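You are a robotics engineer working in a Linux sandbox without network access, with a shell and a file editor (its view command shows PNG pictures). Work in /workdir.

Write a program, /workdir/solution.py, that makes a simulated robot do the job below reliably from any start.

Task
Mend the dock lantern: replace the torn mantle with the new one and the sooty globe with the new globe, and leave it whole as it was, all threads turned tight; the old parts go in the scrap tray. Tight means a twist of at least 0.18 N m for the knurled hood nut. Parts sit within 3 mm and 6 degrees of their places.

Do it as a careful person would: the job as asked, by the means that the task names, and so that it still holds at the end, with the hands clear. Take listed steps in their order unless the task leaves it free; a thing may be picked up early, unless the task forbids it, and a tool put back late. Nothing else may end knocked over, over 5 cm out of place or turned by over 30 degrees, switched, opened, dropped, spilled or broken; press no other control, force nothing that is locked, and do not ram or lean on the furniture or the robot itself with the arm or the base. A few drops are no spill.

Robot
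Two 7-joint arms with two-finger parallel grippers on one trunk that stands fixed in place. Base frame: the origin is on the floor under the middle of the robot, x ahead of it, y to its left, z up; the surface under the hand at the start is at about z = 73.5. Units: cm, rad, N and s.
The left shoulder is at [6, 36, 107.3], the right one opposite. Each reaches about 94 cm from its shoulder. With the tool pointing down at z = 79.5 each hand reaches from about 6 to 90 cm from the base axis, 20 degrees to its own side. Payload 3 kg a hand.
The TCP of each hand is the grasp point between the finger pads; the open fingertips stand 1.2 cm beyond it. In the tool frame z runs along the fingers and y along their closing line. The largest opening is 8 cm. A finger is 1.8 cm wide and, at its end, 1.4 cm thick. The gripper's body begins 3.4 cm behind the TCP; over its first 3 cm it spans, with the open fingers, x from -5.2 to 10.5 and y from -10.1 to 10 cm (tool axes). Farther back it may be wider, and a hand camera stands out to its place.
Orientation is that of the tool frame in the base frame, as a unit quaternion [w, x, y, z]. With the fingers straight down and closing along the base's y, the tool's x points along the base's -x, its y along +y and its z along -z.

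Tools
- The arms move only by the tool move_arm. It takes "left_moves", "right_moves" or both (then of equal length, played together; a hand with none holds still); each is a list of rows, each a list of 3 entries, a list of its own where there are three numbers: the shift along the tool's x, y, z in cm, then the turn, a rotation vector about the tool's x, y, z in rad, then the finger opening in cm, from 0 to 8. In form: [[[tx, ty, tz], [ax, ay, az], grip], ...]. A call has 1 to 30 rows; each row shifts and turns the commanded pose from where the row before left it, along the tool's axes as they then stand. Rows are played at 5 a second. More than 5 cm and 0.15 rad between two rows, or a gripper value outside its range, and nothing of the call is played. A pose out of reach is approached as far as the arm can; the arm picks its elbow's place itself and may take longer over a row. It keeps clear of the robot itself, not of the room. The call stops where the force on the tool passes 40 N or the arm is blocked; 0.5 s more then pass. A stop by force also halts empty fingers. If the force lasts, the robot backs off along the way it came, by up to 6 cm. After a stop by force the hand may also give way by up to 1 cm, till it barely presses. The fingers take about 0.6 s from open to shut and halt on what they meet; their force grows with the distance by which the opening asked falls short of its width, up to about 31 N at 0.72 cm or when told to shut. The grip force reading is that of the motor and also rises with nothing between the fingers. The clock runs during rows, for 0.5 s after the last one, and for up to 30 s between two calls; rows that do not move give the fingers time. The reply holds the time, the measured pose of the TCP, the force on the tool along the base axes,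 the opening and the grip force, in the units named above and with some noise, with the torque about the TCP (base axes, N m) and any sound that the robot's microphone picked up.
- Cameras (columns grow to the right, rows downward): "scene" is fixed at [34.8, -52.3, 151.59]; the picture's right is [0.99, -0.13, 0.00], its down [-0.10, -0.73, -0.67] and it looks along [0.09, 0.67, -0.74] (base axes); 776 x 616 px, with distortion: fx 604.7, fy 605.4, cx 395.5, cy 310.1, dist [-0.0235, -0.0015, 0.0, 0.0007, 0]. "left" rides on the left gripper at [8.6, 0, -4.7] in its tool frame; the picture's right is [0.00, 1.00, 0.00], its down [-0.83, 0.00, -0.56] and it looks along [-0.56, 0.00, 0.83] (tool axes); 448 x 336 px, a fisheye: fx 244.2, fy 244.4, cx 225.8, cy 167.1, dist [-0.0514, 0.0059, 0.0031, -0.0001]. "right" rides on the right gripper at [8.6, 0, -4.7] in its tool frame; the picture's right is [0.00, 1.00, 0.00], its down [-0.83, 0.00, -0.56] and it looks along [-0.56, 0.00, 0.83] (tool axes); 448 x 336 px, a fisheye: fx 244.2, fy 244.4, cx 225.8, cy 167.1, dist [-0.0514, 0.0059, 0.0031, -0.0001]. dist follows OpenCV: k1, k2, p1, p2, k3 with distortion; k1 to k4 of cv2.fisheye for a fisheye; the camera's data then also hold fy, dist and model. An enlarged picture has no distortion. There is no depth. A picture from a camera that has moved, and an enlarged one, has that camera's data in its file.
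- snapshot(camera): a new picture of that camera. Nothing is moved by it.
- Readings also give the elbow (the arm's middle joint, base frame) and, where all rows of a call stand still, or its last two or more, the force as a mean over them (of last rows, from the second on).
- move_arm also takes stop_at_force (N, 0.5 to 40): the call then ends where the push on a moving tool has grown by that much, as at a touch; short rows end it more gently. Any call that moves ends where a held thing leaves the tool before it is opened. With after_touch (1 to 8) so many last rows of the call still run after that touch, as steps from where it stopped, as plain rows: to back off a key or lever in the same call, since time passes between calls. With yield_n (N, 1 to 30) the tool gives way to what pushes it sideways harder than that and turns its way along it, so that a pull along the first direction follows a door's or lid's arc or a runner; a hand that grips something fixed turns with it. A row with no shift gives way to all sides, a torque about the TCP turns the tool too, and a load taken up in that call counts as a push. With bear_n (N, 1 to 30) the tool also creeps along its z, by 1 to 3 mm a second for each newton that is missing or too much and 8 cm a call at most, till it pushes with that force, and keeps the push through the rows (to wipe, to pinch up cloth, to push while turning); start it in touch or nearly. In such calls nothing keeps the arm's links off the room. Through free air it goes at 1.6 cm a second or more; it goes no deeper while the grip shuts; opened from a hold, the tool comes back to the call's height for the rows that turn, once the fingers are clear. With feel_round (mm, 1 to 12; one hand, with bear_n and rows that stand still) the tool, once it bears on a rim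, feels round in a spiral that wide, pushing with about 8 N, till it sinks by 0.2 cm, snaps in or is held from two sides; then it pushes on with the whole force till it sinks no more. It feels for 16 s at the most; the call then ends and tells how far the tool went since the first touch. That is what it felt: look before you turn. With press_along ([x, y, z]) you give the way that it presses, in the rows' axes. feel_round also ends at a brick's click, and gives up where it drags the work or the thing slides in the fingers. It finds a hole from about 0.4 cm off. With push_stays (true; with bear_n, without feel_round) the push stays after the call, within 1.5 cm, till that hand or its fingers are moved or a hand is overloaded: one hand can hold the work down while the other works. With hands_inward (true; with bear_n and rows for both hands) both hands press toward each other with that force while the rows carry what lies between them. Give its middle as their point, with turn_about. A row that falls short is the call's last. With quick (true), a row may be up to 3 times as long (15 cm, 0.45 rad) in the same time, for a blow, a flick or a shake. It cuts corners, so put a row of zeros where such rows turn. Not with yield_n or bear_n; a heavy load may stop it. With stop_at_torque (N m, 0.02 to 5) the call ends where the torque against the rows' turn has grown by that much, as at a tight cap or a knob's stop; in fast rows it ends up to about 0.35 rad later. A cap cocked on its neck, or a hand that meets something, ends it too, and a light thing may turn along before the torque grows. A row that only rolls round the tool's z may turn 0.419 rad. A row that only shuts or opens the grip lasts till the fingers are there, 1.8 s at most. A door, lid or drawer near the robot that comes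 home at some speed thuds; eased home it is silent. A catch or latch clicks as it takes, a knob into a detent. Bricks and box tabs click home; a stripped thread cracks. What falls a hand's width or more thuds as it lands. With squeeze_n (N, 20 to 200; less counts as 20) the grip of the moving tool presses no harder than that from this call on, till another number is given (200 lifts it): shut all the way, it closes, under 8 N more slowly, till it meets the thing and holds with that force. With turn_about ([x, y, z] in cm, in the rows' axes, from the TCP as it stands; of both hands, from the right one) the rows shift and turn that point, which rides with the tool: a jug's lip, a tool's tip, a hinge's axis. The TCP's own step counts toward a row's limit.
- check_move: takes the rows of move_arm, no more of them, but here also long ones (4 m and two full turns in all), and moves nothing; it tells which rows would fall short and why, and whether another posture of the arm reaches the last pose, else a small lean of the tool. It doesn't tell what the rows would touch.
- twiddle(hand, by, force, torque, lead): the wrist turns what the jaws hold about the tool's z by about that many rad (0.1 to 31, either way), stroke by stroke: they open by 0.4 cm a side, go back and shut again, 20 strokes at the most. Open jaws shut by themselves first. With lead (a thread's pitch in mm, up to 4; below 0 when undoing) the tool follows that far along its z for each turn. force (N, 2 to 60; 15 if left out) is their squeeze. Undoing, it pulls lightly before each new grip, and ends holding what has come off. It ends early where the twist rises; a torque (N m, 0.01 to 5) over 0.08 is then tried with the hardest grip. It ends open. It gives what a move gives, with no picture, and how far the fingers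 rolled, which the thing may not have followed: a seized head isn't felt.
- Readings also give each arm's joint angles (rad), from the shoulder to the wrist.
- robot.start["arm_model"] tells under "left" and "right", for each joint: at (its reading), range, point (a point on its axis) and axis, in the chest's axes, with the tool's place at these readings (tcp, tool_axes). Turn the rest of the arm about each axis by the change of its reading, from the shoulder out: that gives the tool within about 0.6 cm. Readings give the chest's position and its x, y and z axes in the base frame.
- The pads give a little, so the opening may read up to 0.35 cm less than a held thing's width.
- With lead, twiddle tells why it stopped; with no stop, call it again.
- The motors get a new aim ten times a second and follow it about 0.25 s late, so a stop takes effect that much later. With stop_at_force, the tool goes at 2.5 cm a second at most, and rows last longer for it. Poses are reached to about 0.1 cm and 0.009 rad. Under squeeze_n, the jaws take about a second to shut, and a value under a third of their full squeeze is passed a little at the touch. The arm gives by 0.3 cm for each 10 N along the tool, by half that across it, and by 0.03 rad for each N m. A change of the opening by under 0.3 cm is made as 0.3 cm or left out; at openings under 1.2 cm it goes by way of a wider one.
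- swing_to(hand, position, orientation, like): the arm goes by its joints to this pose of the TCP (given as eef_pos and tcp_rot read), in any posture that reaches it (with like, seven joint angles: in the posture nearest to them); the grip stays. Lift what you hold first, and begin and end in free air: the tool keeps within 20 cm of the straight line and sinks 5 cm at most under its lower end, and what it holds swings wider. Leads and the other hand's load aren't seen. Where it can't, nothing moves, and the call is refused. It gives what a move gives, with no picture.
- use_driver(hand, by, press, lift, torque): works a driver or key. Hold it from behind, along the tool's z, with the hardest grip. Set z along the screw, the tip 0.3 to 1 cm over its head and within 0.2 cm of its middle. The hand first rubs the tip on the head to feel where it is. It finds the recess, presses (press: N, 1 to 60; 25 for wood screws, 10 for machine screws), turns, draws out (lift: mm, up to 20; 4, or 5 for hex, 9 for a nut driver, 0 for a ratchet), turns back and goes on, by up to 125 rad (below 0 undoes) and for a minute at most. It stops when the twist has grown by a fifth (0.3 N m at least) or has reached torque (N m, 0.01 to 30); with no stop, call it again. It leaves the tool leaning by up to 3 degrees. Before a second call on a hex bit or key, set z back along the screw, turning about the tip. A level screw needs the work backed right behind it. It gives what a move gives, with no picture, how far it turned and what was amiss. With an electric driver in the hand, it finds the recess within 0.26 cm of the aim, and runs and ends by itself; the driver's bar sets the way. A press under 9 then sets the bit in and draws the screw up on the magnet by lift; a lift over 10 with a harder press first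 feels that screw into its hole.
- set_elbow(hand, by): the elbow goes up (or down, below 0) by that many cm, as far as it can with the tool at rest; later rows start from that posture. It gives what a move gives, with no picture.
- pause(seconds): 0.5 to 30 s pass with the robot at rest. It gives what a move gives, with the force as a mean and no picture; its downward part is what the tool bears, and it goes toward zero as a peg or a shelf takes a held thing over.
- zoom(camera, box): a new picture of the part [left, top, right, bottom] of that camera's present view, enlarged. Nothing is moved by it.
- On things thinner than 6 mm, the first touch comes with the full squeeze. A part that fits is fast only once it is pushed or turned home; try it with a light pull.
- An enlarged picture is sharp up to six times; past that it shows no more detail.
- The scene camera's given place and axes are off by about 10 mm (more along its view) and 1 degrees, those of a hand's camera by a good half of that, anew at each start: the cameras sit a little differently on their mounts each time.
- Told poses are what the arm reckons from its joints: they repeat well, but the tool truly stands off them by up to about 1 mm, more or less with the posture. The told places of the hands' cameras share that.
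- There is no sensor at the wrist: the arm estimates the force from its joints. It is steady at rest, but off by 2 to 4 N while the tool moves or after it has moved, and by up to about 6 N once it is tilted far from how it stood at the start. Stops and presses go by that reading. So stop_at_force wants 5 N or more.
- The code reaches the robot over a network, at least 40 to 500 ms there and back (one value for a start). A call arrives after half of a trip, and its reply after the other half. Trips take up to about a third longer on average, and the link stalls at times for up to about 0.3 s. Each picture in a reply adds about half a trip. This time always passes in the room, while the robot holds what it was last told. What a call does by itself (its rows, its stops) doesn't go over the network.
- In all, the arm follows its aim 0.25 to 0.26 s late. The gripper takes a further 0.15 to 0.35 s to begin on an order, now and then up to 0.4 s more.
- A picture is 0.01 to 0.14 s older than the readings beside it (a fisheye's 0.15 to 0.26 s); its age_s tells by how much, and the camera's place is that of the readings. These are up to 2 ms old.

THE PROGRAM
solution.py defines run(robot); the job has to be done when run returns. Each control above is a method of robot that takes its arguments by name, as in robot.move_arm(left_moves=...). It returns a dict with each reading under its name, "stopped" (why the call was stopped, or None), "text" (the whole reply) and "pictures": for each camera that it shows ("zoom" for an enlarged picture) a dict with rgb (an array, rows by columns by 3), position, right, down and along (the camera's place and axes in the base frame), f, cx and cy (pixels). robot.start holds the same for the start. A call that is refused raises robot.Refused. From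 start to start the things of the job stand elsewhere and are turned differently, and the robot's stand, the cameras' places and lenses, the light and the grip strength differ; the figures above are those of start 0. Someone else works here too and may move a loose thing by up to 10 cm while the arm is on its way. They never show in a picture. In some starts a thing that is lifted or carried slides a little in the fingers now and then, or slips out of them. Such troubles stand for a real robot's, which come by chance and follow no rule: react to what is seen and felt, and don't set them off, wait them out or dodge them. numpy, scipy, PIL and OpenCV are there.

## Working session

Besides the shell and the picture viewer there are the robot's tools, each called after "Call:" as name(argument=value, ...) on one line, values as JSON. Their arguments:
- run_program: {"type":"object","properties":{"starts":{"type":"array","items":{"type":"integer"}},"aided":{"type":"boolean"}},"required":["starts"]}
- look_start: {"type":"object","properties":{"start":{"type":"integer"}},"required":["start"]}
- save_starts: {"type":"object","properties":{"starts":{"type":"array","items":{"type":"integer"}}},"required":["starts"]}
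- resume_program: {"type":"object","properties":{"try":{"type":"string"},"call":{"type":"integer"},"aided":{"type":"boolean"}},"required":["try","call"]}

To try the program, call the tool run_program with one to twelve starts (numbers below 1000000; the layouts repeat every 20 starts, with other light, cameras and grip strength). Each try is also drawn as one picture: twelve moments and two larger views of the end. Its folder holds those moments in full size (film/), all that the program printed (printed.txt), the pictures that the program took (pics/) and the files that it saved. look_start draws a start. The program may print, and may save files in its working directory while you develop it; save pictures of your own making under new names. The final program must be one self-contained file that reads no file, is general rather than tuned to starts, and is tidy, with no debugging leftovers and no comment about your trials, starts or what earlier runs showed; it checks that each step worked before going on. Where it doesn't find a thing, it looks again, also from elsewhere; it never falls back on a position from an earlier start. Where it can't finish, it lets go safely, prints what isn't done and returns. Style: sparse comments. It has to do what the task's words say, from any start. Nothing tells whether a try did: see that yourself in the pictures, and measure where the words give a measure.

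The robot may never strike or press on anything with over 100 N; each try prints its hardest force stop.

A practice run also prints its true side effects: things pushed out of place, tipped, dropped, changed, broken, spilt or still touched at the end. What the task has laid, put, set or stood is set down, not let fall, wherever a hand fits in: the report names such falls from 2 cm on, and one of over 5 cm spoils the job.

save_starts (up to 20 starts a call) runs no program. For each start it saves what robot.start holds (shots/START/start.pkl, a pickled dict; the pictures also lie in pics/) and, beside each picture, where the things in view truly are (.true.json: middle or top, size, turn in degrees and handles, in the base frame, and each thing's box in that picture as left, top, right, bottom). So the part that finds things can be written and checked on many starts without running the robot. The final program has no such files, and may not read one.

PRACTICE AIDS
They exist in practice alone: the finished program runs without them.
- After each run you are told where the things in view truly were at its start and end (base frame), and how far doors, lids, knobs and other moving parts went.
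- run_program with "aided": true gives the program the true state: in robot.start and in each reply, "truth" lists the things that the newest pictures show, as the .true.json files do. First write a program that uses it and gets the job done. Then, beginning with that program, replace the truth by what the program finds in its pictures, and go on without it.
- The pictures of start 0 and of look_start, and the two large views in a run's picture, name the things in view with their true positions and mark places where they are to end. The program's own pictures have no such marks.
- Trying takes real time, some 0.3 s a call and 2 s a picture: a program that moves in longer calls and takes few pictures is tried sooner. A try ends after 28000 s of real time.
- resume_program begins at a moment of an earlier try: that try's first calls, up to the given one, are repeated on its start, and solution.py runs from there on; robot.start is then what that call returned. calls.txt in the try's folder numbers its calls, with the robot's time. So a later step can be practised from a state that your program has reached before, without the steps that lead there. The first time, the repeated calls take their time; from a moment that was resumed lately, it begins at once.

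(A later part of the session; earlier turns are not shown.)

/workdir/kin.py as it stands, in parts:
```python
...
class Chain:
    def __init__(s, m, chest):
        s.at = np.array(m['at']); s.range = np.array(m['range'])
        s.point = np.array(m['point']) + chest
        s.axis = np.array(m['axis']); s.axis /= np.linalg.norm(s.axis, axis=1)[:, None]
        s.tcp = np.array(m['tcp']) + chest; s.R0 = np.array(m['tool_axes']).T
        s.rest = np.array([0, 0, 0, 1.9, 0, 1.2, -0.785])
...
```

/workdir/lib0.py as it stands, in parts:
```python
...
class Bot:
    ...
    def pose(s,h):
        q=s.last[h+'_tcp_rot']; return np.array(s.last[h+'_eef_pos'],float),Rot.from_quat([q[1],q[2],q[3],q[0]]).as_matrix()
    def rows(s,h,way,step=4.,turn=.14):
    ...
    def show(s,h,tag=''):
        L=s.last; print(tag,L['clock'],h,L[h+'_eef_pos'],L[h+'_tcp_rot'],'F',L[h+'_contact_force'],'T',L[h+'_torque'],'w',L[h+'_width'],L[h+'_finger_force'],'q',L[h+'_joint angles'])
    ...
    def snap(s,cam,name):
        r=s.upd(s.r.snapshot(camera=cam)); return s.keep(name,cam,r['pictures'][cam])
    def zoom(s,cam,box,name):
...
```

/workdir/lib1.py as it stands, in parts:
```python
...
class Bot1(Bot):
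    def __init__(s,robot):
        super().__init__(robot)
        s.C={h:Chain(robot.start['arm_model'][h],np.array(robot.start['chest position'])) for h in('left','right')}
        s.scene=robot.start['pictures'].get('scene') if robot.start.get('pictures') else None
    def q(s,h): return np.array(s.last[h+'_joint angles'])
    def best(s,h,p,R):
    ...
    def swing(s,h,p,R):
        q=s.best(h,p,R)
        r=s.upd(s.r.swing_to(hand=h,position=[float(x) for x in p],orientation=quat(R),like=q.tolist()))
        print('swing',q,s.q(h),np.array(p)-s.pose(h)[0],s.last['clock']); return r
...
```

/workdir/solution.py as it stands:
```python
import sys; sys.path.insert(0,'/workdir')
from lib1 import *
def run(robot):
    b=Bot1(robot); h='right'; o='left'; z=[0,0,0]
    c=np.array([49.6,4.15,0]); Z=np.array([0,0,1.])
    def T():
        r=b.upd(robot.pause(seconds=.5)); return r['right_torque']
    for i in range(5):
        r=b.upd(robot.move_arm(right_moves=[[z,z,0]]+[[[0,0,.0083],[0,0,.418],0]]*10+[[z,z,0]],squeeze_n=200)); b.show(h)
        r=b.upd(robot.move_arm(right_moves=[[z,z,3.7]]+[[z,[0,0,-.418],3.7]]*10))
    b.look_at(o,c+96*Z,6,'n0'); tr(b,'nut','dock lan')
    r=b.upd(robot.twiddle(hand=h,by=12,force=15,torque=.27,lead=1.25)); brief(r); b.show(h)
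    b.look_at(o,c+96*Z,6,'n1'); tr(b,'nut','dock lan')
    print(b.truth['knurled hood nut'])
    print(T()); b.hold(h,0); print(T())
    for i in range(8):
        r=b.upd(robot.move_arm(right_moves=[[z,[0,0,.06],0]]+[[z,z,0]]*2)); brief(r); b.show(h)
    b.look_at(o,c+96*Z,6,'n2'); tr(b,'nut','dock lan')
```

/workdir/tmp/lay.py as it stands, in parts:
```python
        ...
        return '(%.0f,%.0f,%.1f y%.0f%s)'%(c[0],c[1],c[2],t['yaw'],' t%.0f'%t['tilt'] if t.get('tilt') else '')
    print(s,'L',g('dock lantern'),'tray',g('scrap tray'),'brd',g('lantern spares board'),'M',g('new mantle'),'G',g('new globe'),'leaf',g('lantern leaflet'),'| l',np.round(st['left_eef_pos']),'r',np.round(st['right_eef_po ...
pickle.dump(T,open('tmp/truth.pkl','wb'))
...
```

```bash
mkdir -p /workdir/src && cd /workdir && cat > src/a_geom.py <<'E'
"""Mends the dock lantern: new mantle and globe on, old ones in the scrap tray. Units: cm, N, rad."""
import cv2
import numpy as np
from scipy.spatial import cKDTree
from scipy.spatial.transform import Rotation

TABLE = 73.5
UP = np.array([0.0, 0.0, 1.0])
norm = np.linalg.norm


# ---- geometry: a pose is a 4 x 4 matrix ----

def unit(v):
    return np.asarray(v, float) / (norm(v, axis=-1, keepdims=True) + 1e-12)


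def spin(vector):
    return Rotation.from_rotvec(vector).as_matrix()


def rotvec(R):
    return Rotation.from_matrix(R).as_rotvec()


def pose(place=(0, 0, 0), R=np.eye(3)):
    T = np.eye(4)
    T[:3, :3], T[:3, 3] = R, place
    return T


def inverse(T):
    return pose(-T[:3, :3].T @ T[:3, 3], T[:3, :3].T)


def apply(T, points):
    return np.asarray(points, float) @ T[:3, :3].T + T[:3, 3]


def shifted(T, by):
    return pose(T[:3, 3] + by, T[:3, :3])


def raised(T, by):
    return shifted(T, by * UP)


def aim(heading, lean=0.0):
    """Tool axes with the camera toward `heading` and the fingers leaning that way (degrees)."""
    return spin(np.radians(heading) * UP) @ spin([0, np.radians(180 - lean), 0]) @ spin(np.pi * UP)


def along(axis):
    """The least rotation that takes the vertical to `axis`."""
    side = np.cross(UP, axis)
    way = unit(side) if norm(side) > 1e-9 else np.array([1.0, 0, 0])
    return spin(way * np.arctan2(norm(side), axis[2]))


def tilt(T):
    return np.degrees(np.arccos(np.clip(T[2, 2], -1, 1)))


def apart(A, B):
    """Horizontal distance between two poses."""
    return norm(A[:2, 3] - B[:2, 3])


def grid(xs, ys):
    return np.stack(np.meshgrid(xs, ys), -1).reshape(-1, 2)


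# ---- shapes ----

class Turned:
    """A solid of revolution about z, from closed counter-clockwise (radius, height) outlines."""
    CELL = 0.025

    def __init__(self, *outlines):
        self.outlines = [np.array(o, float) for o in outlines]
        self.radius, self.height = np.vstack(self.outlines).max(0)
        self.middle = np.array([0, 0, self.height / 2])
        solid = np.zeros((int(self.height / self.CELL) + 3, int(self.radius / self.CELL) + 3), np.uint8)
        for o in self.outlines:
            cv2.fillPoly(solid, [np.round(o / self.CELL + [0, 1]).astype(np.int32)], 1)
        self.solid = cv2.erode(solid, np.ones((3, 3), np.uint8)) > 0

    def lifted(self, by):
        return [o + [0, by] for o in self.outlines]

    def hides(self, points, eye):
        reach = np.hypot(2 * self.radius, self.height)
        ray = points[:, None] + unit(eye - points)[:, None] * np.arange(0.1, min(reach, 16), 0.12)[:, None]
        row = np.clip(np.round(ray[..., 2] / self.CELL + 1), 0, self.solid.shape[0] - 1).astype(int)
        col = np.minimum(np.round(norm(ray[..., :2], axis=-1) / self.CELL), self.solid.shape[1] - 1).astype(int)
        return self.solid[row, col].any(1)

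    def edges(self, eye, step):
        """Points and tangents of the rims and silhouettes that are seen from `eye`."""
        out, bearing = np.hypot(*eye[:2]) + 1e-6, np.arctan2(eye[1], eye[0])
        points, tangents = [], []
        for o in self.outlines:
            sides = np.roll(o, -1, 0) - o
            normals = unit(sides[:, ::-1] * [1, -1])
            for (r, h), side, n, before in zip(o, sides, normals, np.roll(normals, 1, 0)):
                if r > 0:
                    a = np.linspace(0, 2 * np.pi, max(16, int(2 * np.pi * r / step)), endpoint=False)
                    sight = np.c_[out * np.cos(a - bearing) - r, np.full(len(a), eye[2] - h)]
                    front, back = sight @ n > 0, sight @ before > 0
                    a = a[(front | back) if n @ before < 0.8 else (front != back)]
                    points.append(np.c_[r * np.cos(a), r * np.sin(a), np.full(len(a), h)])
                    tangents.append(np.c_[-np.sin(a), np.cos(a), 0 * a])
                cosine = (r - n[1] * (eye[2] - h) / n[0]) / out if abs(n[0]) > 0.05 else 2
                if abs(cosine) < 1 and r + side[0] / 2 > 0 and n[0] > 0:
                    count = max(1, int(norm(side) / step))
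                    line = [r, h] + (np.arange(count)[:, None] + 0.5) / count * side
                    for a in bearing + np.array([1, -1]) * np.arccos(cosine):
                        to3d = np.array([[np.cos(a), np.sin(a), 0], [0, 0, 1]])
                        points.append(line @ to3d)
                        tangents.append(np.tile(unit(side) @ to3d, (count, 1)))
        points, tangents = np.vstack(points), np.vstack(tangents)
        seen = ~self.hides(points, eye)
        return points[seen], tangents[seen]

    def surface(self):
        points = []
        for o in self.outlines:
            for a, b in zip(o, np.roll(o, -1, 0)):
                for r, h in np.linspace(a, b, int(norm(b - a)) + 1, endpoint=False):
                    t = np.linspace(0, 2 * np.pi, int(8 * r) + 1, endpoint=False)
                    points.append(np.c_[r * np.cos(t), r * np.sin(t), np.full(len(t), h)])
        return np.vstack(points)

    def resting(self, axis):
        """Height of the origin over the support when the shape's z points along `axis`."""
        r, h = np.vstack(self.outlines).T
        return np.max(r * np.hypot(*axis[:2]) - h * axis[2])


class Panels:
    """A thing made of parallelograms, each given as a corner and two sides; the first `shown` have clear edges."""

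    def __init__(self, *panels, shown=1):
        self.panels, self.shown = np.array(panels, float), shown
        self.radius = norm(self.panels[0, 1] + self.panels[0, 2]) / 2
        self.middle = self.panels[0, 0] + (self.panels[0, 1] + self.panels[0, 2]) / 2

    def edges(self, eye, step):
        points, tangents = [], []
        for corner, a, b in self.panels[:self.shown]:
            for start, side in ((corner, a), (corner, b), (corner + a, b), (corner + b, a)):
                share = np.linspace(0.08, 0.92, max(4, int(norm(side) / step)))
                points.append(start + share[:, None] * side)
                tangents.append(np.tile(unit(side), (len(share), 1)))
        return np.vstack(points), np.vstack(tangents)

    def surface(self):
        return np.vstack([corner + grid(np.linspace(0, 1, int(norm(a)) + 2), np.linspace(0, 1, int(norm(b)) + 2))
                          @ [a, b] for corner, a, b in self.panels])


NUT = Turned([(0.42, 0), (0.9, 0), (0.9, 0.4), (1.36, 0.4), (1.36, 1.6), (1.2, 1.6), (1.0, 1.92), (0.6, 2.12),
              (0, 2.2), (0, 1.5), (0.42, 1.5)])
HOOD = Turned([(0.45, 4.0), (2.2, 4.0), (2.2, 1.9), (5.9, 0), (6.1, 0), (6.1, 0.3), (2.4, 2.1), (2.4, 4.0),
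               (2.2, 4.2), (0.45, 4.2)])
HEAD = Turned([(0.45, 0), (1.1, 0), (1.1, 0.8), (1.6, 0.8), (1.6, 2.15), (0.45, 2.15)])
MANTLE = Turned([(0.7, 0), (1.1, 0), (1.1, 1.0), (1.55, 1.75), (1.65, 2.65), (1.5, 3.7), (1.1, 4.5), (1.1, 5.7),
                 (0.7, 5.7)])
GLOBE = Turned([(3.75, 0), (4.1, 0), (4.1, 8.0), (3.75, 8.0)])
ROD = Turned([(0, 15.7), (0.4, 15.7), (0.4, 22.3), (0.3, 22.4), (0, 22.4)])
BODY = Turned([(0, 0), (5.8, 0), (5.8, 4.5), (5.2, 6), (3.6, 6.8), (3.6, 9.2), (4.7, 9.2), (4.7, 10.8), (4.38, 10.8),
               (4.38, 9.7), (0.6, 9.7), (0.6, 15.7), (0, 15.7)], *ROD.outlines)
TRAY = Panels(((-10, -7.5, 3), (20, 0, 0), (0, 15, 0)))
BOARD = Panels(((-10, -6, 0.9), (20, 0, 0), (0, 12, 0)))
LEAFLET = Panels(((-21, -9.65, 0), (42, 0, 0), (0, 15, 26.5)))
E
cat > src/b_see.py <<'E'


# ---- seeing ----

class View:
    """A hand camera's picture, with the tool's pose and opening at the time."""

    def __init__(self, picture, tool, width, arm):
        self.picture, self.tool, self.arm = picture, tool, arm
        self.lab = cv2.cvtColor(picture["rgb"].astype(np.float32) / 255, cv2.COLOR_RGB2Lab)
        soft = cv2.GaussianBlur(self.lab, (0, 0), 0.9)
        gx, gy = (cv2.Sobel(soft, cv2.CV_32F, *d, scale=1 / 8) for d in ((1, 0), (0, 1)))
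        self.tensor = np.dstack([(gx * gx - gy * gy).sum(2), 2 * (gx * gy).sum(2), (gx * gx + gy * gy).sum(2)])
        self.usable = self.free_pixels(width)

    def camera(self):
        return self.tool @ self.arm.mount

    def pixels(self, local):
        """Where points in the camera's frame show."""
        p = self.picture
        side = np.hypot(local[..., 0], local[..., 1]) + 1e-9
        if p.get("model") == "fisheye":
            t = np.minimum(np.arctan2(side, local[..., 2]), 1.5)
            scale = t * np.polyval([*p["dist"][::-1], 1], t * t) / side
        else:
            scale = 1 / np.maximum(local[..., 2], 0.01 * side)
        return local[..., :2] * scale[..., None] * [p["f"], p.get("fy", p["f"])] + [p["cx"], p["cy"]]

    def project(self, points):
        return self.pixels(apply(inverse(self.camera()), points))

    def scale(self, point):
        """Pixels to the cm at a point."""
        ray = point - self.camera()[:3, 3]
        across = along(unit(ray))[:, :2].T
        return norm(self.project(point + 0.1 * across) - self.project(point), axis=1).mean() / 0.1

    def free_pixels(self, width):
        """The pixels that show neither the hand nor the lens's black corners."""
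        mask = np.ones(self.lab.shape[:2], np.uint8)
        to_camera = inverse(self.arm.mount)
        for sign in (1, -1):
            slices = [[(x, sign * (width / 2 + y), z) for x in (-half, half) for y in (inner, outer)]
                      for z, half, inner, outer in FINGER]
            for low, high in zip(slices, slices[1:]):
                corners = np.round(self.pixels(apply(to_camera, low + high))).astype(np.int32)
                cv2.fillConvexPoly(mask, cv2.convexHull(corners), 0)
        palm = [(x, y, z) for x, z in ((1.7, -3.3), (3.2, -8)) for y in np.linspace(-10.2, 10.2, 15)]
        palm = self.pixels(apply(to_camera, palm[:15] + palm[:14:-1]))
        cv2.fillPoly(mask, [np.round(palm).astype(np.int32)], 0)
        black = cv2.morphologyEx((self.picture["rgb"].max(2) == 0).astype(np.uint8), cv2.MORPH_OPEN, np.ones((9, 9)))
        return cv2.erode(mask & (1 - black), np.ones((5, 5), np.uint8), borderValue=0).astype(np.float32)

    def sample(self, image, at):
        flat = np.clip(at, -9, 9999).reshape(-1, at.shape[-2], 2).astype(np.float32)
        return cv2.remap(image, flat, None, cv2.INTER_LINEAR).reshape(at.shape[:-1] + image.shape[2:])

    def directions(self, blur):
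        """The edges' doubled angle as a vector, of length near 1 on a clear edge."""
        t = cv2.GaussianBlur(self.tensor, (0, 0), blur) if blur > 0.5 else self.tensor
        return np.dstack([t[..., :2] / (t[..., 2:] + 2.5 / max(1, blur)) * self.usable[..., None], self.usable])

    def outline(self, shape, T, step=None):
        """A shape's visible edge points in its own frame, their pixels and their normals in the picture."""
        eye = apply(inverse(T), self.camera()[:3, 3])
        points, tangents = shape.edges(eye, step or shape.radius / 12)
        at = self.project(apply(T, points))
        normals = unit(self.project(apply(T, points + 0.01 * tangents)) - at)[:, ::-1] * [1, -1]
        return points, at, normals


# Slices of a finger with some margin: tool z, half its width, inner and outer face.
FINGER = [(1.3, 1.05, -0.15, 1.55), (-0.8, 1.05, -0.15, 1.7), (-2.5, 1.2, 0.8, 2.9), (-3.6, 1.2, 0.3, 2.9)]


def agreement(found, normals):
    """Mean agreement of sampled edge directions with a model's normals; unseen points count partly against it."""
    nx, ny = normals[..., 0], normals[..., 1]
    seen = found[..., 2].sum(-1)
    return (found[..., 0] * (nx * nx - ny * ny) + found[..., 1] * 2 * nx * ny).sum(-1) / np.maximum(
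        seen, 0.6 * found.shape[-2] + 1e-6)


def quality(view, shape, T):
    _, at, normals = view.outline(shape, T)
    if len(at) < 8:
        return 0.0
    blur = 0.03 * view.scale(apply(T, shape.middle))
    return float(agreement(view.sample(view.directions(blur), at), normals))


def matches(view, shape, T, spread):
    """Pairs a shape's edge points with edges in the picture about `spread` cm away at the most."""
    points, at, normals = view.outline(shape, T)
    if len(points) < 8:
        return None
    scale = view.scale(apply(T, shape.middle))
    sigma = max(1.0, spread * scale)
    offsets = np.linspace(-2.5, 2.5, 2 * int(min(5 * sigma, 40)) + 1) * sigma
    t = view.sample(view.tensor, at[:, None] + offsets[:, None] * normals[:, None])
    nx, ny = normals[:, :1], normals[:, 1:]
    power = np.maximum(t[..., 0] * (nx * nx - ny * ny) + t[..., 1] * 2 * nx * ny, 0)
    peak = (power >= np.roll(power, 1, 1)) & (power > np.roll(power, -1, 1))
    peak[:, [0, -1]] = False
    worth = peak * power / (power + 0.3 * t[..., 2] + 3) * np.exp(-0.5 * (offsets / sigma) ** 2)
    best, rows = np.clip(worth.argmax(1), 1, len(offsets) - 2), np.arange(len(at))
    low, top, high = (np.sqrt(power[rows, best + k]) for k in (-1, 0, 1))
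    offset = offsets[best] + (offsets[1] - offsets[0]) * np.clip((high - low) / (4 * top - 2 * low - 2 * high + 1e-6),
                                                                 -0.5, 0.5)
    weight = worth[rows, best] * (view.sample(view.usable, at) > 0.99)
    noise = max(0.5, 0.015 * scale, 0.25 * sigma)
    return points, at + offset[:, None] * normals, normals, np.sqrt(weight * 40 / len(at)) / noise


def fit(views, shape, T, slack, spread=0.3, arm=None):
    """Refines a shape's pose on the pictures' edges. `slack` is the doubt in its place (x, y, z) and in its
    turn about its own axes. With `arm`, that arm's camera mount is refined too."""
    slack = np.r_[slack, MOUNT_SLACK if arm else []] + 1e-6
    centre, first_mount = pose(shape.middle), arm.mount if arm else None

    def placed(x):
        if arm:
            arm.mount = first_mount @ pose(x[6:9], spin(x[9:]))
        return shifted(T @ centre @ pose(R=spin(x[3:6])) @ inverse(centre), x[:3])

    def misfit(x, pairs):
        at = placed(x)
        return np.concatenate([((v.project(apply(at, points)) - target) * normals).sum(1) * weight
                               for v, (points, target, normals, weight) in pairs])

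    x = np.zeros(len(slack))
    for width in np.geomspace(spread, 0.04, 12):
        pairs = [(v, m) for v in views for m in [matches(v, shape, placed(x), width)] if m]
        if not pairs:
            break
        now = misfit(x, pairs)
        J = np.array([misfit(x + step, pairs) - now for step in np.eye(len(x)) * 1e-4]).T * 1e4
        x -= np.linalg.solve(J.T @ J + np.diag(slack ** -2), J.T @ now + x / slack ** 2)
    T = placed(x)
    return T, min(quality(v, shape, T) for v in views)


MOUNT_SLACK = [0.7] * 3 + [0.015] * 3


def search(view, shape, guesses, reach, tolerance, keep=3):
    """Slides each guessed pose over the level plane, up to `reach` cm; gives the best places, best first."""
    found = []
    field = view.directions(0.6 * tolerance * view.scale(apply(guesses[0], shape.middle)))
    eye = view.camera()[:3, 3]
    for guess in guesses:
        block = min(reach, max(2 * tolerance, 0.12 * norm(apply(guess, shape.middle) - eye)))
        count = int(np.ceil((reach - block) / (2 * block)))
        fine = np.linspace(-block, block, int(2 * block / tolerance) + 2)
        fine = np.pad(grid(fine, fine), ((0, 0), (0, 1)))
        for x, y in grid(*[np.arange(-count, count + 1) * 2 * block] * 2):
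            T = shifted(guess, [x, y, 0])
            if np.hypot(x, y) > reach + block or not np.all(np.abs(view.project(apply(T, shape.middle)) - 200) < 330):
                continue
            points, _, normals = view.outline(shape, T, shape.radius / 5)
            if len(points) > 8:
                score = agreement(view.sample(field, view.project(apply(T, points) + fine[:, None])), normals)
                found.append((score.max(), shifted(T, fine[score.argmax()])))
    best = []
    for score, T in sorted(found, key=lambda f: -f[0]):
        if len(best) < keep and not any(norm(T - other) < 3 * tolerance and np.allclose(T[:3, :3], other[:3, :3])
                                        for other in best):
            best.append(T)
    return best
E
cat > tmp/dv.py <<'E'
import sys,pickle,time; sys.path.insert(0,'/workdir')
import glob
for f in sorted(glob.glob('/workdir/src/[a-y]_*.py')): exec(compile(open(f).read(),f,'exec'))
np.set_printoptions(precision=2,suppress=True,linewidth=200)
from PIL import Image
MT=pose((8.6,0,-4.74),np.array([[0,1,0],[-.827,0,-.5622],[-.5622,0,.827]]).T)
class FA:
    def __init__(s): s.mount=MT.copy()
def oldview(f,arm):
    d=pickle.load(open(f,'rb')); Rc=np.c_[d['right'],d['down'],d['along']]
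    return View(d,pose(d['tool'][0],Rc@MT[:3,:3].T),d['width'],arm)
def draw(v,items,sc=1.5,text=''):
    im=v.picture['rgb'].copy(); im[v.usable<.5]=(im[v.usable<.5]*[1,.6,1]).astype(np.uint8)
    im=cv2.resize(im,None,fx=sc,fy=sc,interpolation=cv2.INTER_CUBIC)
    for k,(sh,T) in enumerate(items):
        _,at,_=v.outline(sh,T)
        for u in at:
            if np.all(np.abs(u)<5000): cv2.circle(im,tuple(np.round(((u+.5)*sc-.5)*16).astype(int).tolist()),16,[(0,255,0),(0,255,255),(255,0,255),(0,80,255),(255,255,0)][k%5],-1,cv2.LINE_AA,4)
    cv2.putText(im,text,(4,14),0,.5,(0,255,255),1)
    return im
def mont(ims,cols,out='/workdir/tmp/m.png'):
    w=max(i.shape[1] for i in ims); h=max(i.shape[0] for i in ims); W=np.zeros((h*((len(ims)+cols-1)//cols),w*cols,3),np.uint8)
    for k,i in enumerate(ims): W[h*(k//cols):h*(k//cols)+i.shape[0],w*(k%cols):w*(k%cols)+i.shape[1]]=i
    Image.fromarray(W).save(out)
E
cat > tmp/t1.py <<'E'
exec(open('/workdir/tmp/dv.py').read())
from kin import aim as aim0
print(np.abs(aim(33,41)-aim0(33,41)).max())
A=FA(); c=np.array([49.6,4.15,73.5])
CAP=Turned(*HOOD.lifted(16.9),*NUT.lifted(21.1))
vs=[oldview(f'runs/003_start4/a{i}.pkl',A) for i in range(3)]
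ims=[]
t=time.time()
for v in vs:
    T=search(v,CAP,[pose(c)],3,.3)[0]; T,q=fit([v],CAP,T,[3,3,1,0,0,0]); print(T[:3,3],q,time.time()-t); ims.append(draw(v,[(CAP,T)]))
L=[('009','nuttable',NUT,(47,-13,73.5)),('012','h2',HOOD,(68,-4.1,73.5)),('010','headtable',HEAD,(48,-30.2,73.5)),('011','new0',MANTLE,(62.7,26.4,74.4)),('011','ng0',GLOBE,(52.6,34.3,74.4)),('010','torn1',Turned(*BODY.outlines,*MANTLE.lifted(9.7)),c)]
for r,n,sh,p in L:
    v=oldview(f'runs/{r}_start4/{n}.pkl',A); t=time.time()
    T=search(v,sh,[pose(p)],3,.1*sh.radius**.5)[0]; T,q=fit([v],sh,T,[3,3,1,0,0,0],.2); print(n,T[:3,3]-p,q,time.time()-t); ims.append(draw(v,[(sh,T)]))
mont(ims,3)
E
python tmp/t1.py
```

```text
3.3306690738754696e-16
[49.67  4.81 73.9 ] 0.8122295432882816 0.07605504989624023
[49.68  4.87 73.94] 0.8559655464768647 0.17000293731689453
[49.75  4.82 74.02] 0.6985256434112662 0.2720451354980469
nuttable [-0.14  0.7   0.41] 0.8604925672768059 0.08220314979553223
h2 [-0.11  0.77  0.44] 0.8411060764103782 0.06104922294616699
headtable [ 0.82 -0.21 -0.28] 0.92997021580931 0.05267071723937988
new0 [-0.08 -0.02  0.54] 0.838314208961405 0.08491206169128418
ng0 [-0.04 -0.15 -0.05] 0.6301725160529317 0.0715646743774414
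torn1 [ 0.72 -0.11 -0.4 ] 0.8225426226261681 0.13852214813232422
```

View /workdir/tmp/m.png

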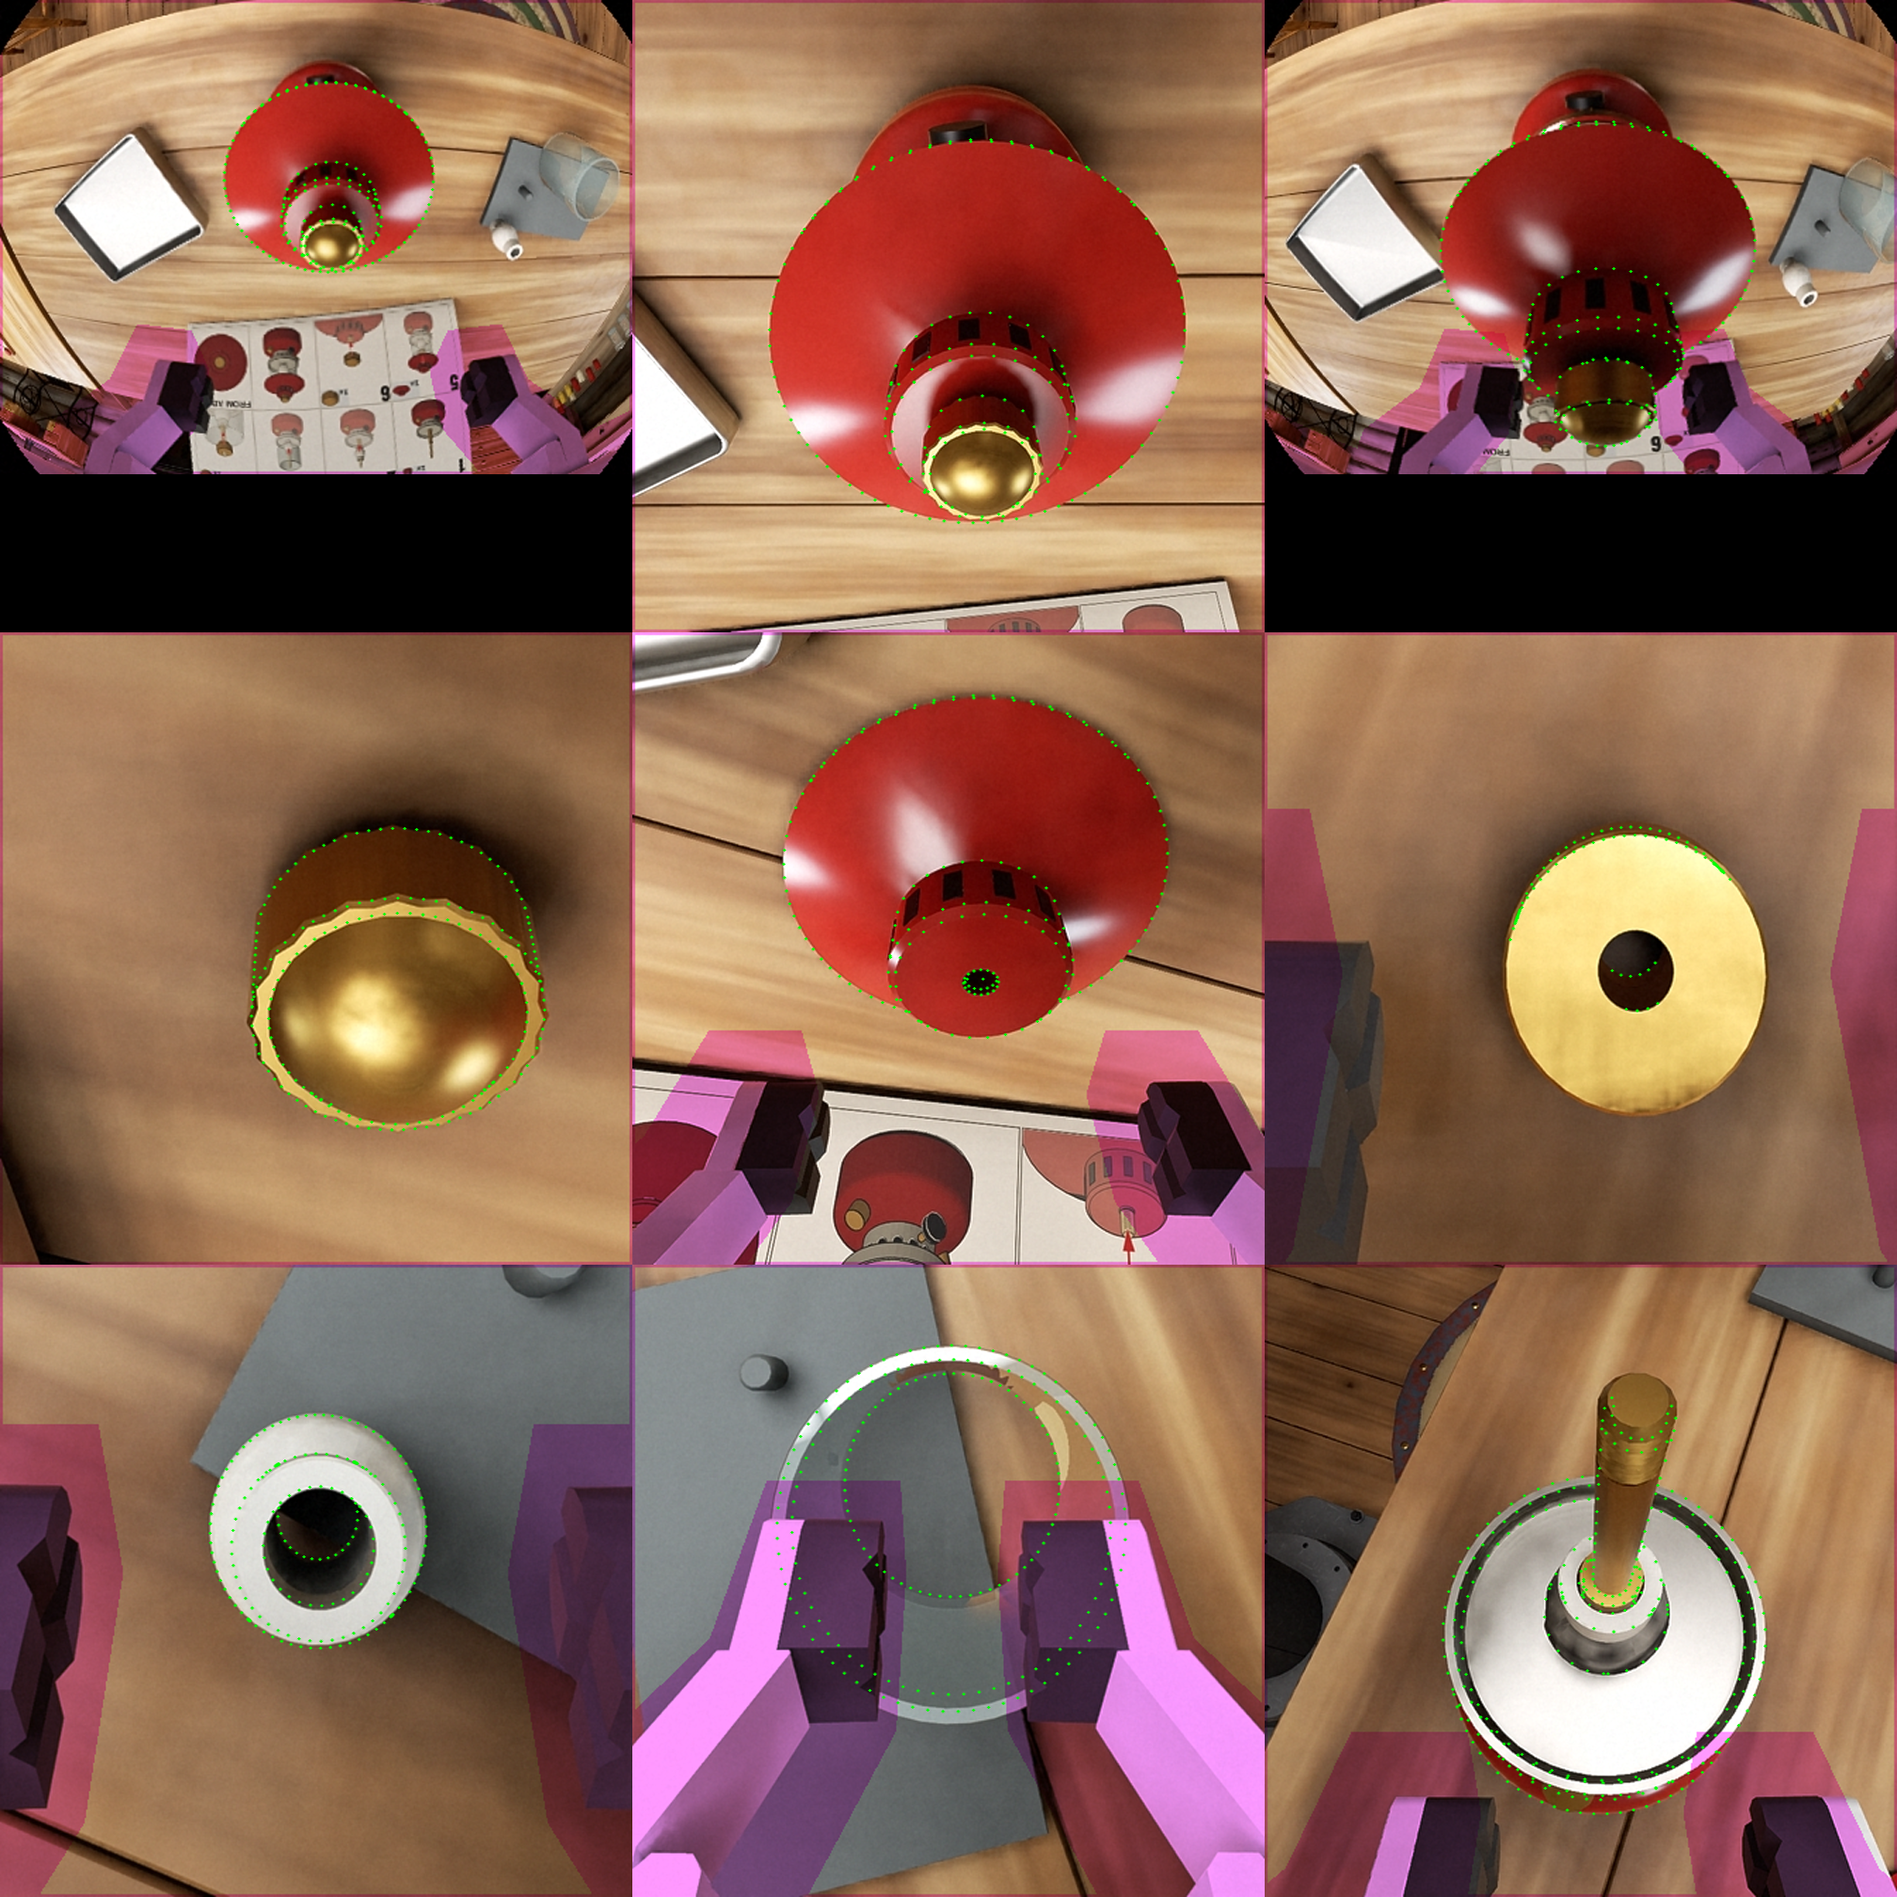

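```bash
cd /workdir && cat > src/c_arm.py <<'E'


# ---- moving ----

class Trouble(Exception):
    """A step did not work out."""


# Spheres that cover the hand: tool x, y, z and radius.
HAND = np.array([(0, y, z, r) for y in np.linspace(-8.4, 8.4, 9) for z, r in ((-5.3, 2.2), (-8.5, 3.0))]
                + [(-3.8, 0, -5.9, 1.9), (-3.8, 0, -7.8, 1.9), (9.6, 0, -6.7, 2.1), (7, 0, -8, 1.2), (4.5, 0, -9, 1.2),
                   (0, 0, -14, 5.2), (0, 6.5, -14, 3.2), (0, -6.5, -14, 3.2)])
STILL = [0.0, 0.0, 0.0]


class Arm:
    def __init__(self, robot, side, state):
        self.robot, self.side, self.state = robot, side, state
        self.sign = 1 if side == "left" else -1
        model = robot.start["arm_model"][side]
        chest = pose(state["chest position"], np.array(state["chest axes"]).T)
        self.zero, self.limits = np.array(model["at"]), np.array(model["range"]).T
        self.pivots, self.axes = apply(chest, model["point"]), unit(np.array(model["axis"]) @ chest[:3, :3].T)
        self.home = chest @ pose(model["tcp"], spin(rotvec(np.array(model["tool_axes"]).T)))
        camera = robot.start["pictures"][side]
        self.told_mount = inverse(self.home) @ pose(camera["position"], self.camera_axes(camera))
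        self.mount = self.told_mount
        self.grip, self.load = 8.0, np.zeros((0, 3))

    @staticmethod
    def camera_axes(picture):
        return spin(rotvec(np.c_[picture["right"], picture["down"], picture["along"]]))

    @property
    def tool(self):
        w, x, y, z = self.state[self.side + "_tcp_rot"]
        return pose(self.state[self.side + "_eef_pos"], Rotation.from_quat([x, y, z, w]).as_matrix())

    @property
    def joints(self):
        return np.array(self.state[self.side + "_joint angles"])

    @property
    def width(self):
        return self.state[self.side + "_width"]

    def call(self, control, **arguments):
        reply = getattr(self.robot, control)(**arguments)
        self.state.update(reply)
        return reply

    # kinematics, for many postures at once

    def forward(self, q):
        R, t = np.tile(np.eye(3), (len(q), 1, 1)), np.zeros((len(q), 3))
        pivots, axes = np.empty((2, len(q), 7, 3))
        for i in range(7):
            pivots[:, i], axes[:, i] = R @ self.pivots[i] + t, R @ self.axes[i]
            R = R @ spin(np.outer(q[:, i] - self.zero[i], self.axes[i]))
            t = pivots[:, i] - R @ self.pivots[i]
        return R @ self.home[:3, 3] + t, R @ self.home[:3, :3], pivots, axes

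    def solve(self, targets, q, rounds=40):
        """Joint angles for tool poses, and the room to the joints' limits (below 0 where out of reach)."""
        low, high = self.limits
        for i in range(rounds):
            place, R, pivots, axes = self.forward(q)
            error = np.c_[(targets[:, :3, 3] - place) / 40, rotvec(targets[:, :3, :3] @ R.swapaxes(1, 2))]
            J = np.concatenate([np.cross(axes, place[:, None] - pivots) / 40, axes], 2).swapaxes(1, 2)
            undo = J.swapaxes(1, 2) @ np.linalg.inv(J @ J.swapaxes(1, 2) + 1e-3 * np.eye(6))
            ease = np.maximum(0, 0.6 - (q - low)) - np.maximum(0, 0.6 - (high - q))
            ease[:, 2] -= 0.15 * q[:, 2]
            ease = ease[..., None] * (i < 0.6 * rounds)
            step = (undo @ (error[..., None] - J @ ease) + ease)[..., 0]
            q = np.clip(q + step / np.maximum(1, np.abs(step).max(1, keepdims=True) / 0.4), low, high)
        room = np.minimum(q - low, high - q).min(1)
        return q, np.where(norm(error, axis=1) < 5e-3, room, -1.0)

    def postures(self, targets):
        """The best of three wrist rolls for each tool pose."""
        bearing = np.arctan2(*(targets[:, 1::-1, 3] - self.pivots[0, 1::-1]).T) * self.axes[0, 2]
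        seeds = np.array([[b, 0, 0, 2, 0, 1.2, roll] for b in bearing for roll in (-3, -0.8, 1.5)])
        q, room = self.solve(np.repeat(targets, 3, 0), seeds)
        best = room.reshape(-1, 3).argmax(1) + 3 * np.arange(len(targets))
        return q[best], room[best]

    def clearance(self, targets, q, cloud, grip, load=()):
        """The least gap between hand, forearm and load and the table or the points in `cloud`."""
        fingers = [(0, s * (grip / 2 + y), z, r) for s in (1, -1)
                   for y, z, r in ((0.7, 0.5, 0.9), (0.8, -0.6, 1.0), (1.7, -2.4, 1.2))]
        loose = np.vstack([fingers, np.pad(np.reshape(load, (-1, 3)), ((0, 0), (0, 1)))])
        spheres = np.vstack([loose, HAND])
        centres = spheres[:, :3] @ targets[:, :3, :3].swapaxes(1, 2) + targets[:, None, :3, 3]
        pivots = self.forward(q)[2]
        share = np.linspace(0, 1, 6)[:, None]
        forearm = pivots[:, 4, None] * (1 - share) + pivots[:, 3, None] * share
        centres = np.concatenate([centres, pivots[:, 6, None], forearm], 1)
        radii = np.r_[spheres[:, 3], 5.5, [7.0] * 6]
        over_table = (centres[..., 2] - radii)[:, len(loose):].min(1) - TABLE + 1
        return np.minimum((cloud.query(centres, distance_upper_bound=14)[0] - radii).min(1), over_table)

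    # motion

    def play(self, rows, **options):
        for i in range(0, len(rows), 30):
            reply = self.call("move_arm", **{self.side + "_moves": rows[i:i + 30]}, **options)
            if reply["stopped"]:
                break
        return reply

    def still(self, count=1):
        return [[STILL, STILL, float(self.grip)]] * count

    def set_grip(self, opening, **options):
        self.grip = opening
        self.play(self.still(), **options)
        return self.width

    def follow(self, path, **options):
        """Plays a list of tool poses and lets the arm come to rest; tells whether it was stopped."""
        steps = [inverse(a) @ b for a, b in zip([self.tool] + path, path)]
        rows = [[s[:3, 3].tolist(), rotvec(s[:3, :3]).tolist(), float(self.grip)] for s in steps]
        return bool(self.play(rows + self.still(1), **options)["stopped"])

    def line(self, target, step=3.5, **options):
        start = self.tool
        shift, turn = target[:3, 3] - start[:3, 3], rotvec(target[:3, :3] @ start[:3, :3].T)
        count = int(max(norm(shift) / step, norm(turn) / 0.14)) + 1
        return self.follow([pose(start[:3, 3] + shift * s, spin(turn * s) @ start[:3, :3])
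                            for s in np.arange(1, count + 1) / count], **options)

    def go(self, target, step=3.5):
        if self.line(target, step):
            raise Trouble(f"the {self.side} arm was stopped: {self.state['stopped']}")

    def settle(self, target, within=0.03):
        for _ in range(4):
            now = self.tool
            shift, turn = target[:3, 3] - now[:3, 3], rotvec(target[:3, :3] @ now[:3, :3].T)
            if norm(shift) < within and norm(turn) < 0.006:
                break
            self.go(pose(now[:3, 3] + 0.85 * shift, spin(0.85 * turn) @ now[:3, :3]))

    @staticmethod
    def sweeps(start, end):
        """Paths between two poses, with the wrist rolled the short and the long way round."""
        leans = [rotvec(along(-T[:3, 2])) for T in (start, end)]
        rolls = [spin(lean).T @ T[:3, :3] for lean, T in zip(leans, (start, end))]
        short = rotvec(rolls[1] @ rolls[0].T)[2]
        shift, sway = end[:3, 3] - start[:3, 3], leans[1] - leans[0]
        for roll in (short, short - np.copysign(2 * np.pi, short)):
            count = int(max(norm(shift) / 3.5, (norm(sway) + abs(roll)) / 0.14)) + 1
            yield [pose(start[:3, 3] + shift * s, spin(leans[0] + sway * s) @ spin(roll * s * UP) @ rolls[0])
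                   for s in np.arange(1, count + 1) / count]

    def track(self, path):
        """The postures along a path, or None where it would run into a joint's limit."""
        q, postures = self.joints[None], []
        for T in path:
            q, room = self.solve(T[None], q, 6)
            if room[0] < 0.03:
                return None
            postures.append(q[0])
        return np.array(postures)

    def travel(self, target, cloud):
        """Up as far as needed, across, and down to a pose in free air."""
        start = self.tool
        lowest = min(start[2, 3], target[2, 3])
        for height in [None, *np.arange(lowest, TABLE + 42, 3)]:
            a, b = (T if height is None else raised(T, max(0, height - T[2, 3])) for T in (start, target))
            paths = [(path, self.track(path)) for path in self.sweeps(a, b)]
            paths = [(path, q) for path, q in paths if q is not None]
            if paths:
                path, q = paths[0]
                gaps = self.clearance(np.array(path), q, cloud, self.grip, self.load)
                if gaps.min() > min(2.5, max(gaps[-1] - 0.2, 1.0)):
                    break
        else:
            a, b = (raised(T, max(0, TABLE + 45 - T[2, 3])) for T in (start, target))
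            path = None
        if a[2, 3] > start[2, 3] + 0.1:
            self.go(a)
        if path and self.follow(path):
            raise Trouble(f"the {self.side} arm was stopped: {self.state['stopped']}")
        if norm(self.tool[:3, 3] - b[:3, 3]) > 1 or norm(rotvec(self.tool[:3, :3].T @ b[:3, :3])) > 0.08:
            self.swing(b)
        if self.tool[2, 3] > target[2, 3] + 0.3:
            self.go(target)

    def swing(self, target):
        lift = lambda T: raised(T, max(0, TABLE + 45 - T[2, 3]))
        self.go(lift(self.tool))
        high = lift(target)
        x, y, z, w = Rotation.from_matrix(high[:3, :3]).as_quat().tolist()
        try:
            self.call("swing_to", hand=self.side, position=high[:3, 3].tolist(), orientation=[w, x, y, z],
                      like=self.postures(target[None])[0][0].tolist())
        except self.robot.Refused as refusal:
            raise Trouble(f"the {self.side} arm can't get there: {refusal}")
        if norm(self.tool[:3, 3] - high[:3, 3]) > 1.5:
            raise Trouble(f"the {self.side} arm fell short")
        self.go(target)

    def look(self, point=None, size=None):
        """A picture: the whole view, or enlarged to `size` cm across at a point."""
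        if point is None:
            picture = self.call("snapshot", camera=self.side)["pictures"][self.side]
        else:
            whole = self.robot.start["pictures"][self.side]
            local = apply(inverse(self.tool @ self.mount), point)
            angle = np.arctan2(norm(local[:2]), local[2])
            centre = whole["f"] * angle * (1 + whole["dist"][0] * angle ** 2) * unit(local[:2]) + [whole["cx"],
                                                                                                   whole["cy"]]
            half = np.clip(whole["f"] * np.arctan(size / 2 / norm(local)), 37, 160)
            last = np.array(whole["rgb"].shape[1::-1]) - 1
            centre = np.clip(centre, 20, last - 20)
            box = np.r_[np.maximum(centre - half, 0), np.minimum(centre + half, last)]
            picture = self.call("zoom", camera=self.side, box=[int(b) for b in box])["pictures"]["zoom"]
        tool = pose(self.tool[:3, 3], self.camera_axes(picture) @ self.told_mount[:3, :3].T)
        return View(picture, tool, self.width, self)

    def watching(self, point, distance, R):
        """The tool pose, with axes R, that has a point in the middle of the camera's view."""
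        return pose(point - R @ apply(self.mount, [0, -0.1 * distance, distance]), R)
E
cat > dev.py <<'E'


# ---- DEV ----
import pickle as _pk, time as _time
from PIL import Image as _Im
np.set_printoptions(precision=2, suppress=True, linewidth=200)
TRUTH = {}
_look, _call, _count = Arm.look, Arm.call, [0, 0]
def _call2(self, control, **a):
    r = _call(self, control, **a)
    _count[1] += 1
    for t in r.get('truth') or []: TRUTH[t['name']] = t
    return r
def _look2(self, point=None, size=None):
    v = _look(self, point, size)
    v.n = _count[0]; _count[0] += 1
    _pk.dump(dict(picture=v.picture, tool=v.tool, width=self.width, side=self.side, mount=self.mount, told=self.told_mount, truth=dict(TRUTH), point=point, size=size, clock=self.state['clock'], call=_count[1]), open('v%03d.pkl' % v.n, 'wb'))
    return v
Arm.look, Arm.call = _look2, _call2
E
cat > exp.py <<'E'
def run(robot):
    state=dict(robot.start)
    for t in state['truth']: TRUTH[t['name']]=t
    arms=[Arm(robot,s,state) for s in('right','left')]
    cloud=cKDTree([[0,0,0]])
    R,L=arms
    L.travel(pose((38,30,119),aim(180,10)),cloud); R.travel(pose((38,-15,119),aim(180,10)),cloud)
    R.look(); L.look()
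    c=np.array(TRUTH['dock lantern']['centre'])*[1,1,0]
    for A in arms:
        o=L if A is R else R
        o.travel(pose((45,48*o.sign,115),aim(180)),cloud)
        az=np.degrees(np.arctan2(*(c[:2]-A.pivots[0,:2])[::-1])); s=-A.sign
        for hd,lean,z in ((330,0,103),(225,0,110),(115,0,103),(90,48,101),(90,48,111)):
            T=pose(c+z*UP,aim(az+s*hd,lean)); t=_time.time()
            A.travel(T,cloud); A.look(c+93*UP,15); print(A.side,hd,lean,state['clock'],A.tool[:3,3]-T[:3,3],A.joints,A.postures(T[None]),_time.time()-t)
    for n,sz,ds in (('new mantle',9,(24,15)),('new globe',14,(26,16))):
        p=np.array(TRUTH[n]['centre'])
        for d,hd in zip(ds,(180,250)):
            T=L.watching(p+2*UP,d+3,aim(hd,30)); T[2,3]=max(T[2,3],p[2]+9)
            L.travel(raised(T,105-T[2,3]),cloud); L.go(T); L.look(p,sz); L.go(raised(T,105-T[2,3]))
    print(state['clock'])
E
cat > build.sh <<'E'
#!/bin/bash
cd /workdir
case $1 in
 exp) cat src/[a-y]_*.py dev.py exp.py > solution.py;;
 dev) cat src/*.py dev.py dev2.py > solution.py;;
 final) cat src/*.py > solution.py;;
esac
python -m py_compile solution.py && wc -l solution.py
E
chmod +x build.sh; ./build.sh exp
```

```text
611 solution.py
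```

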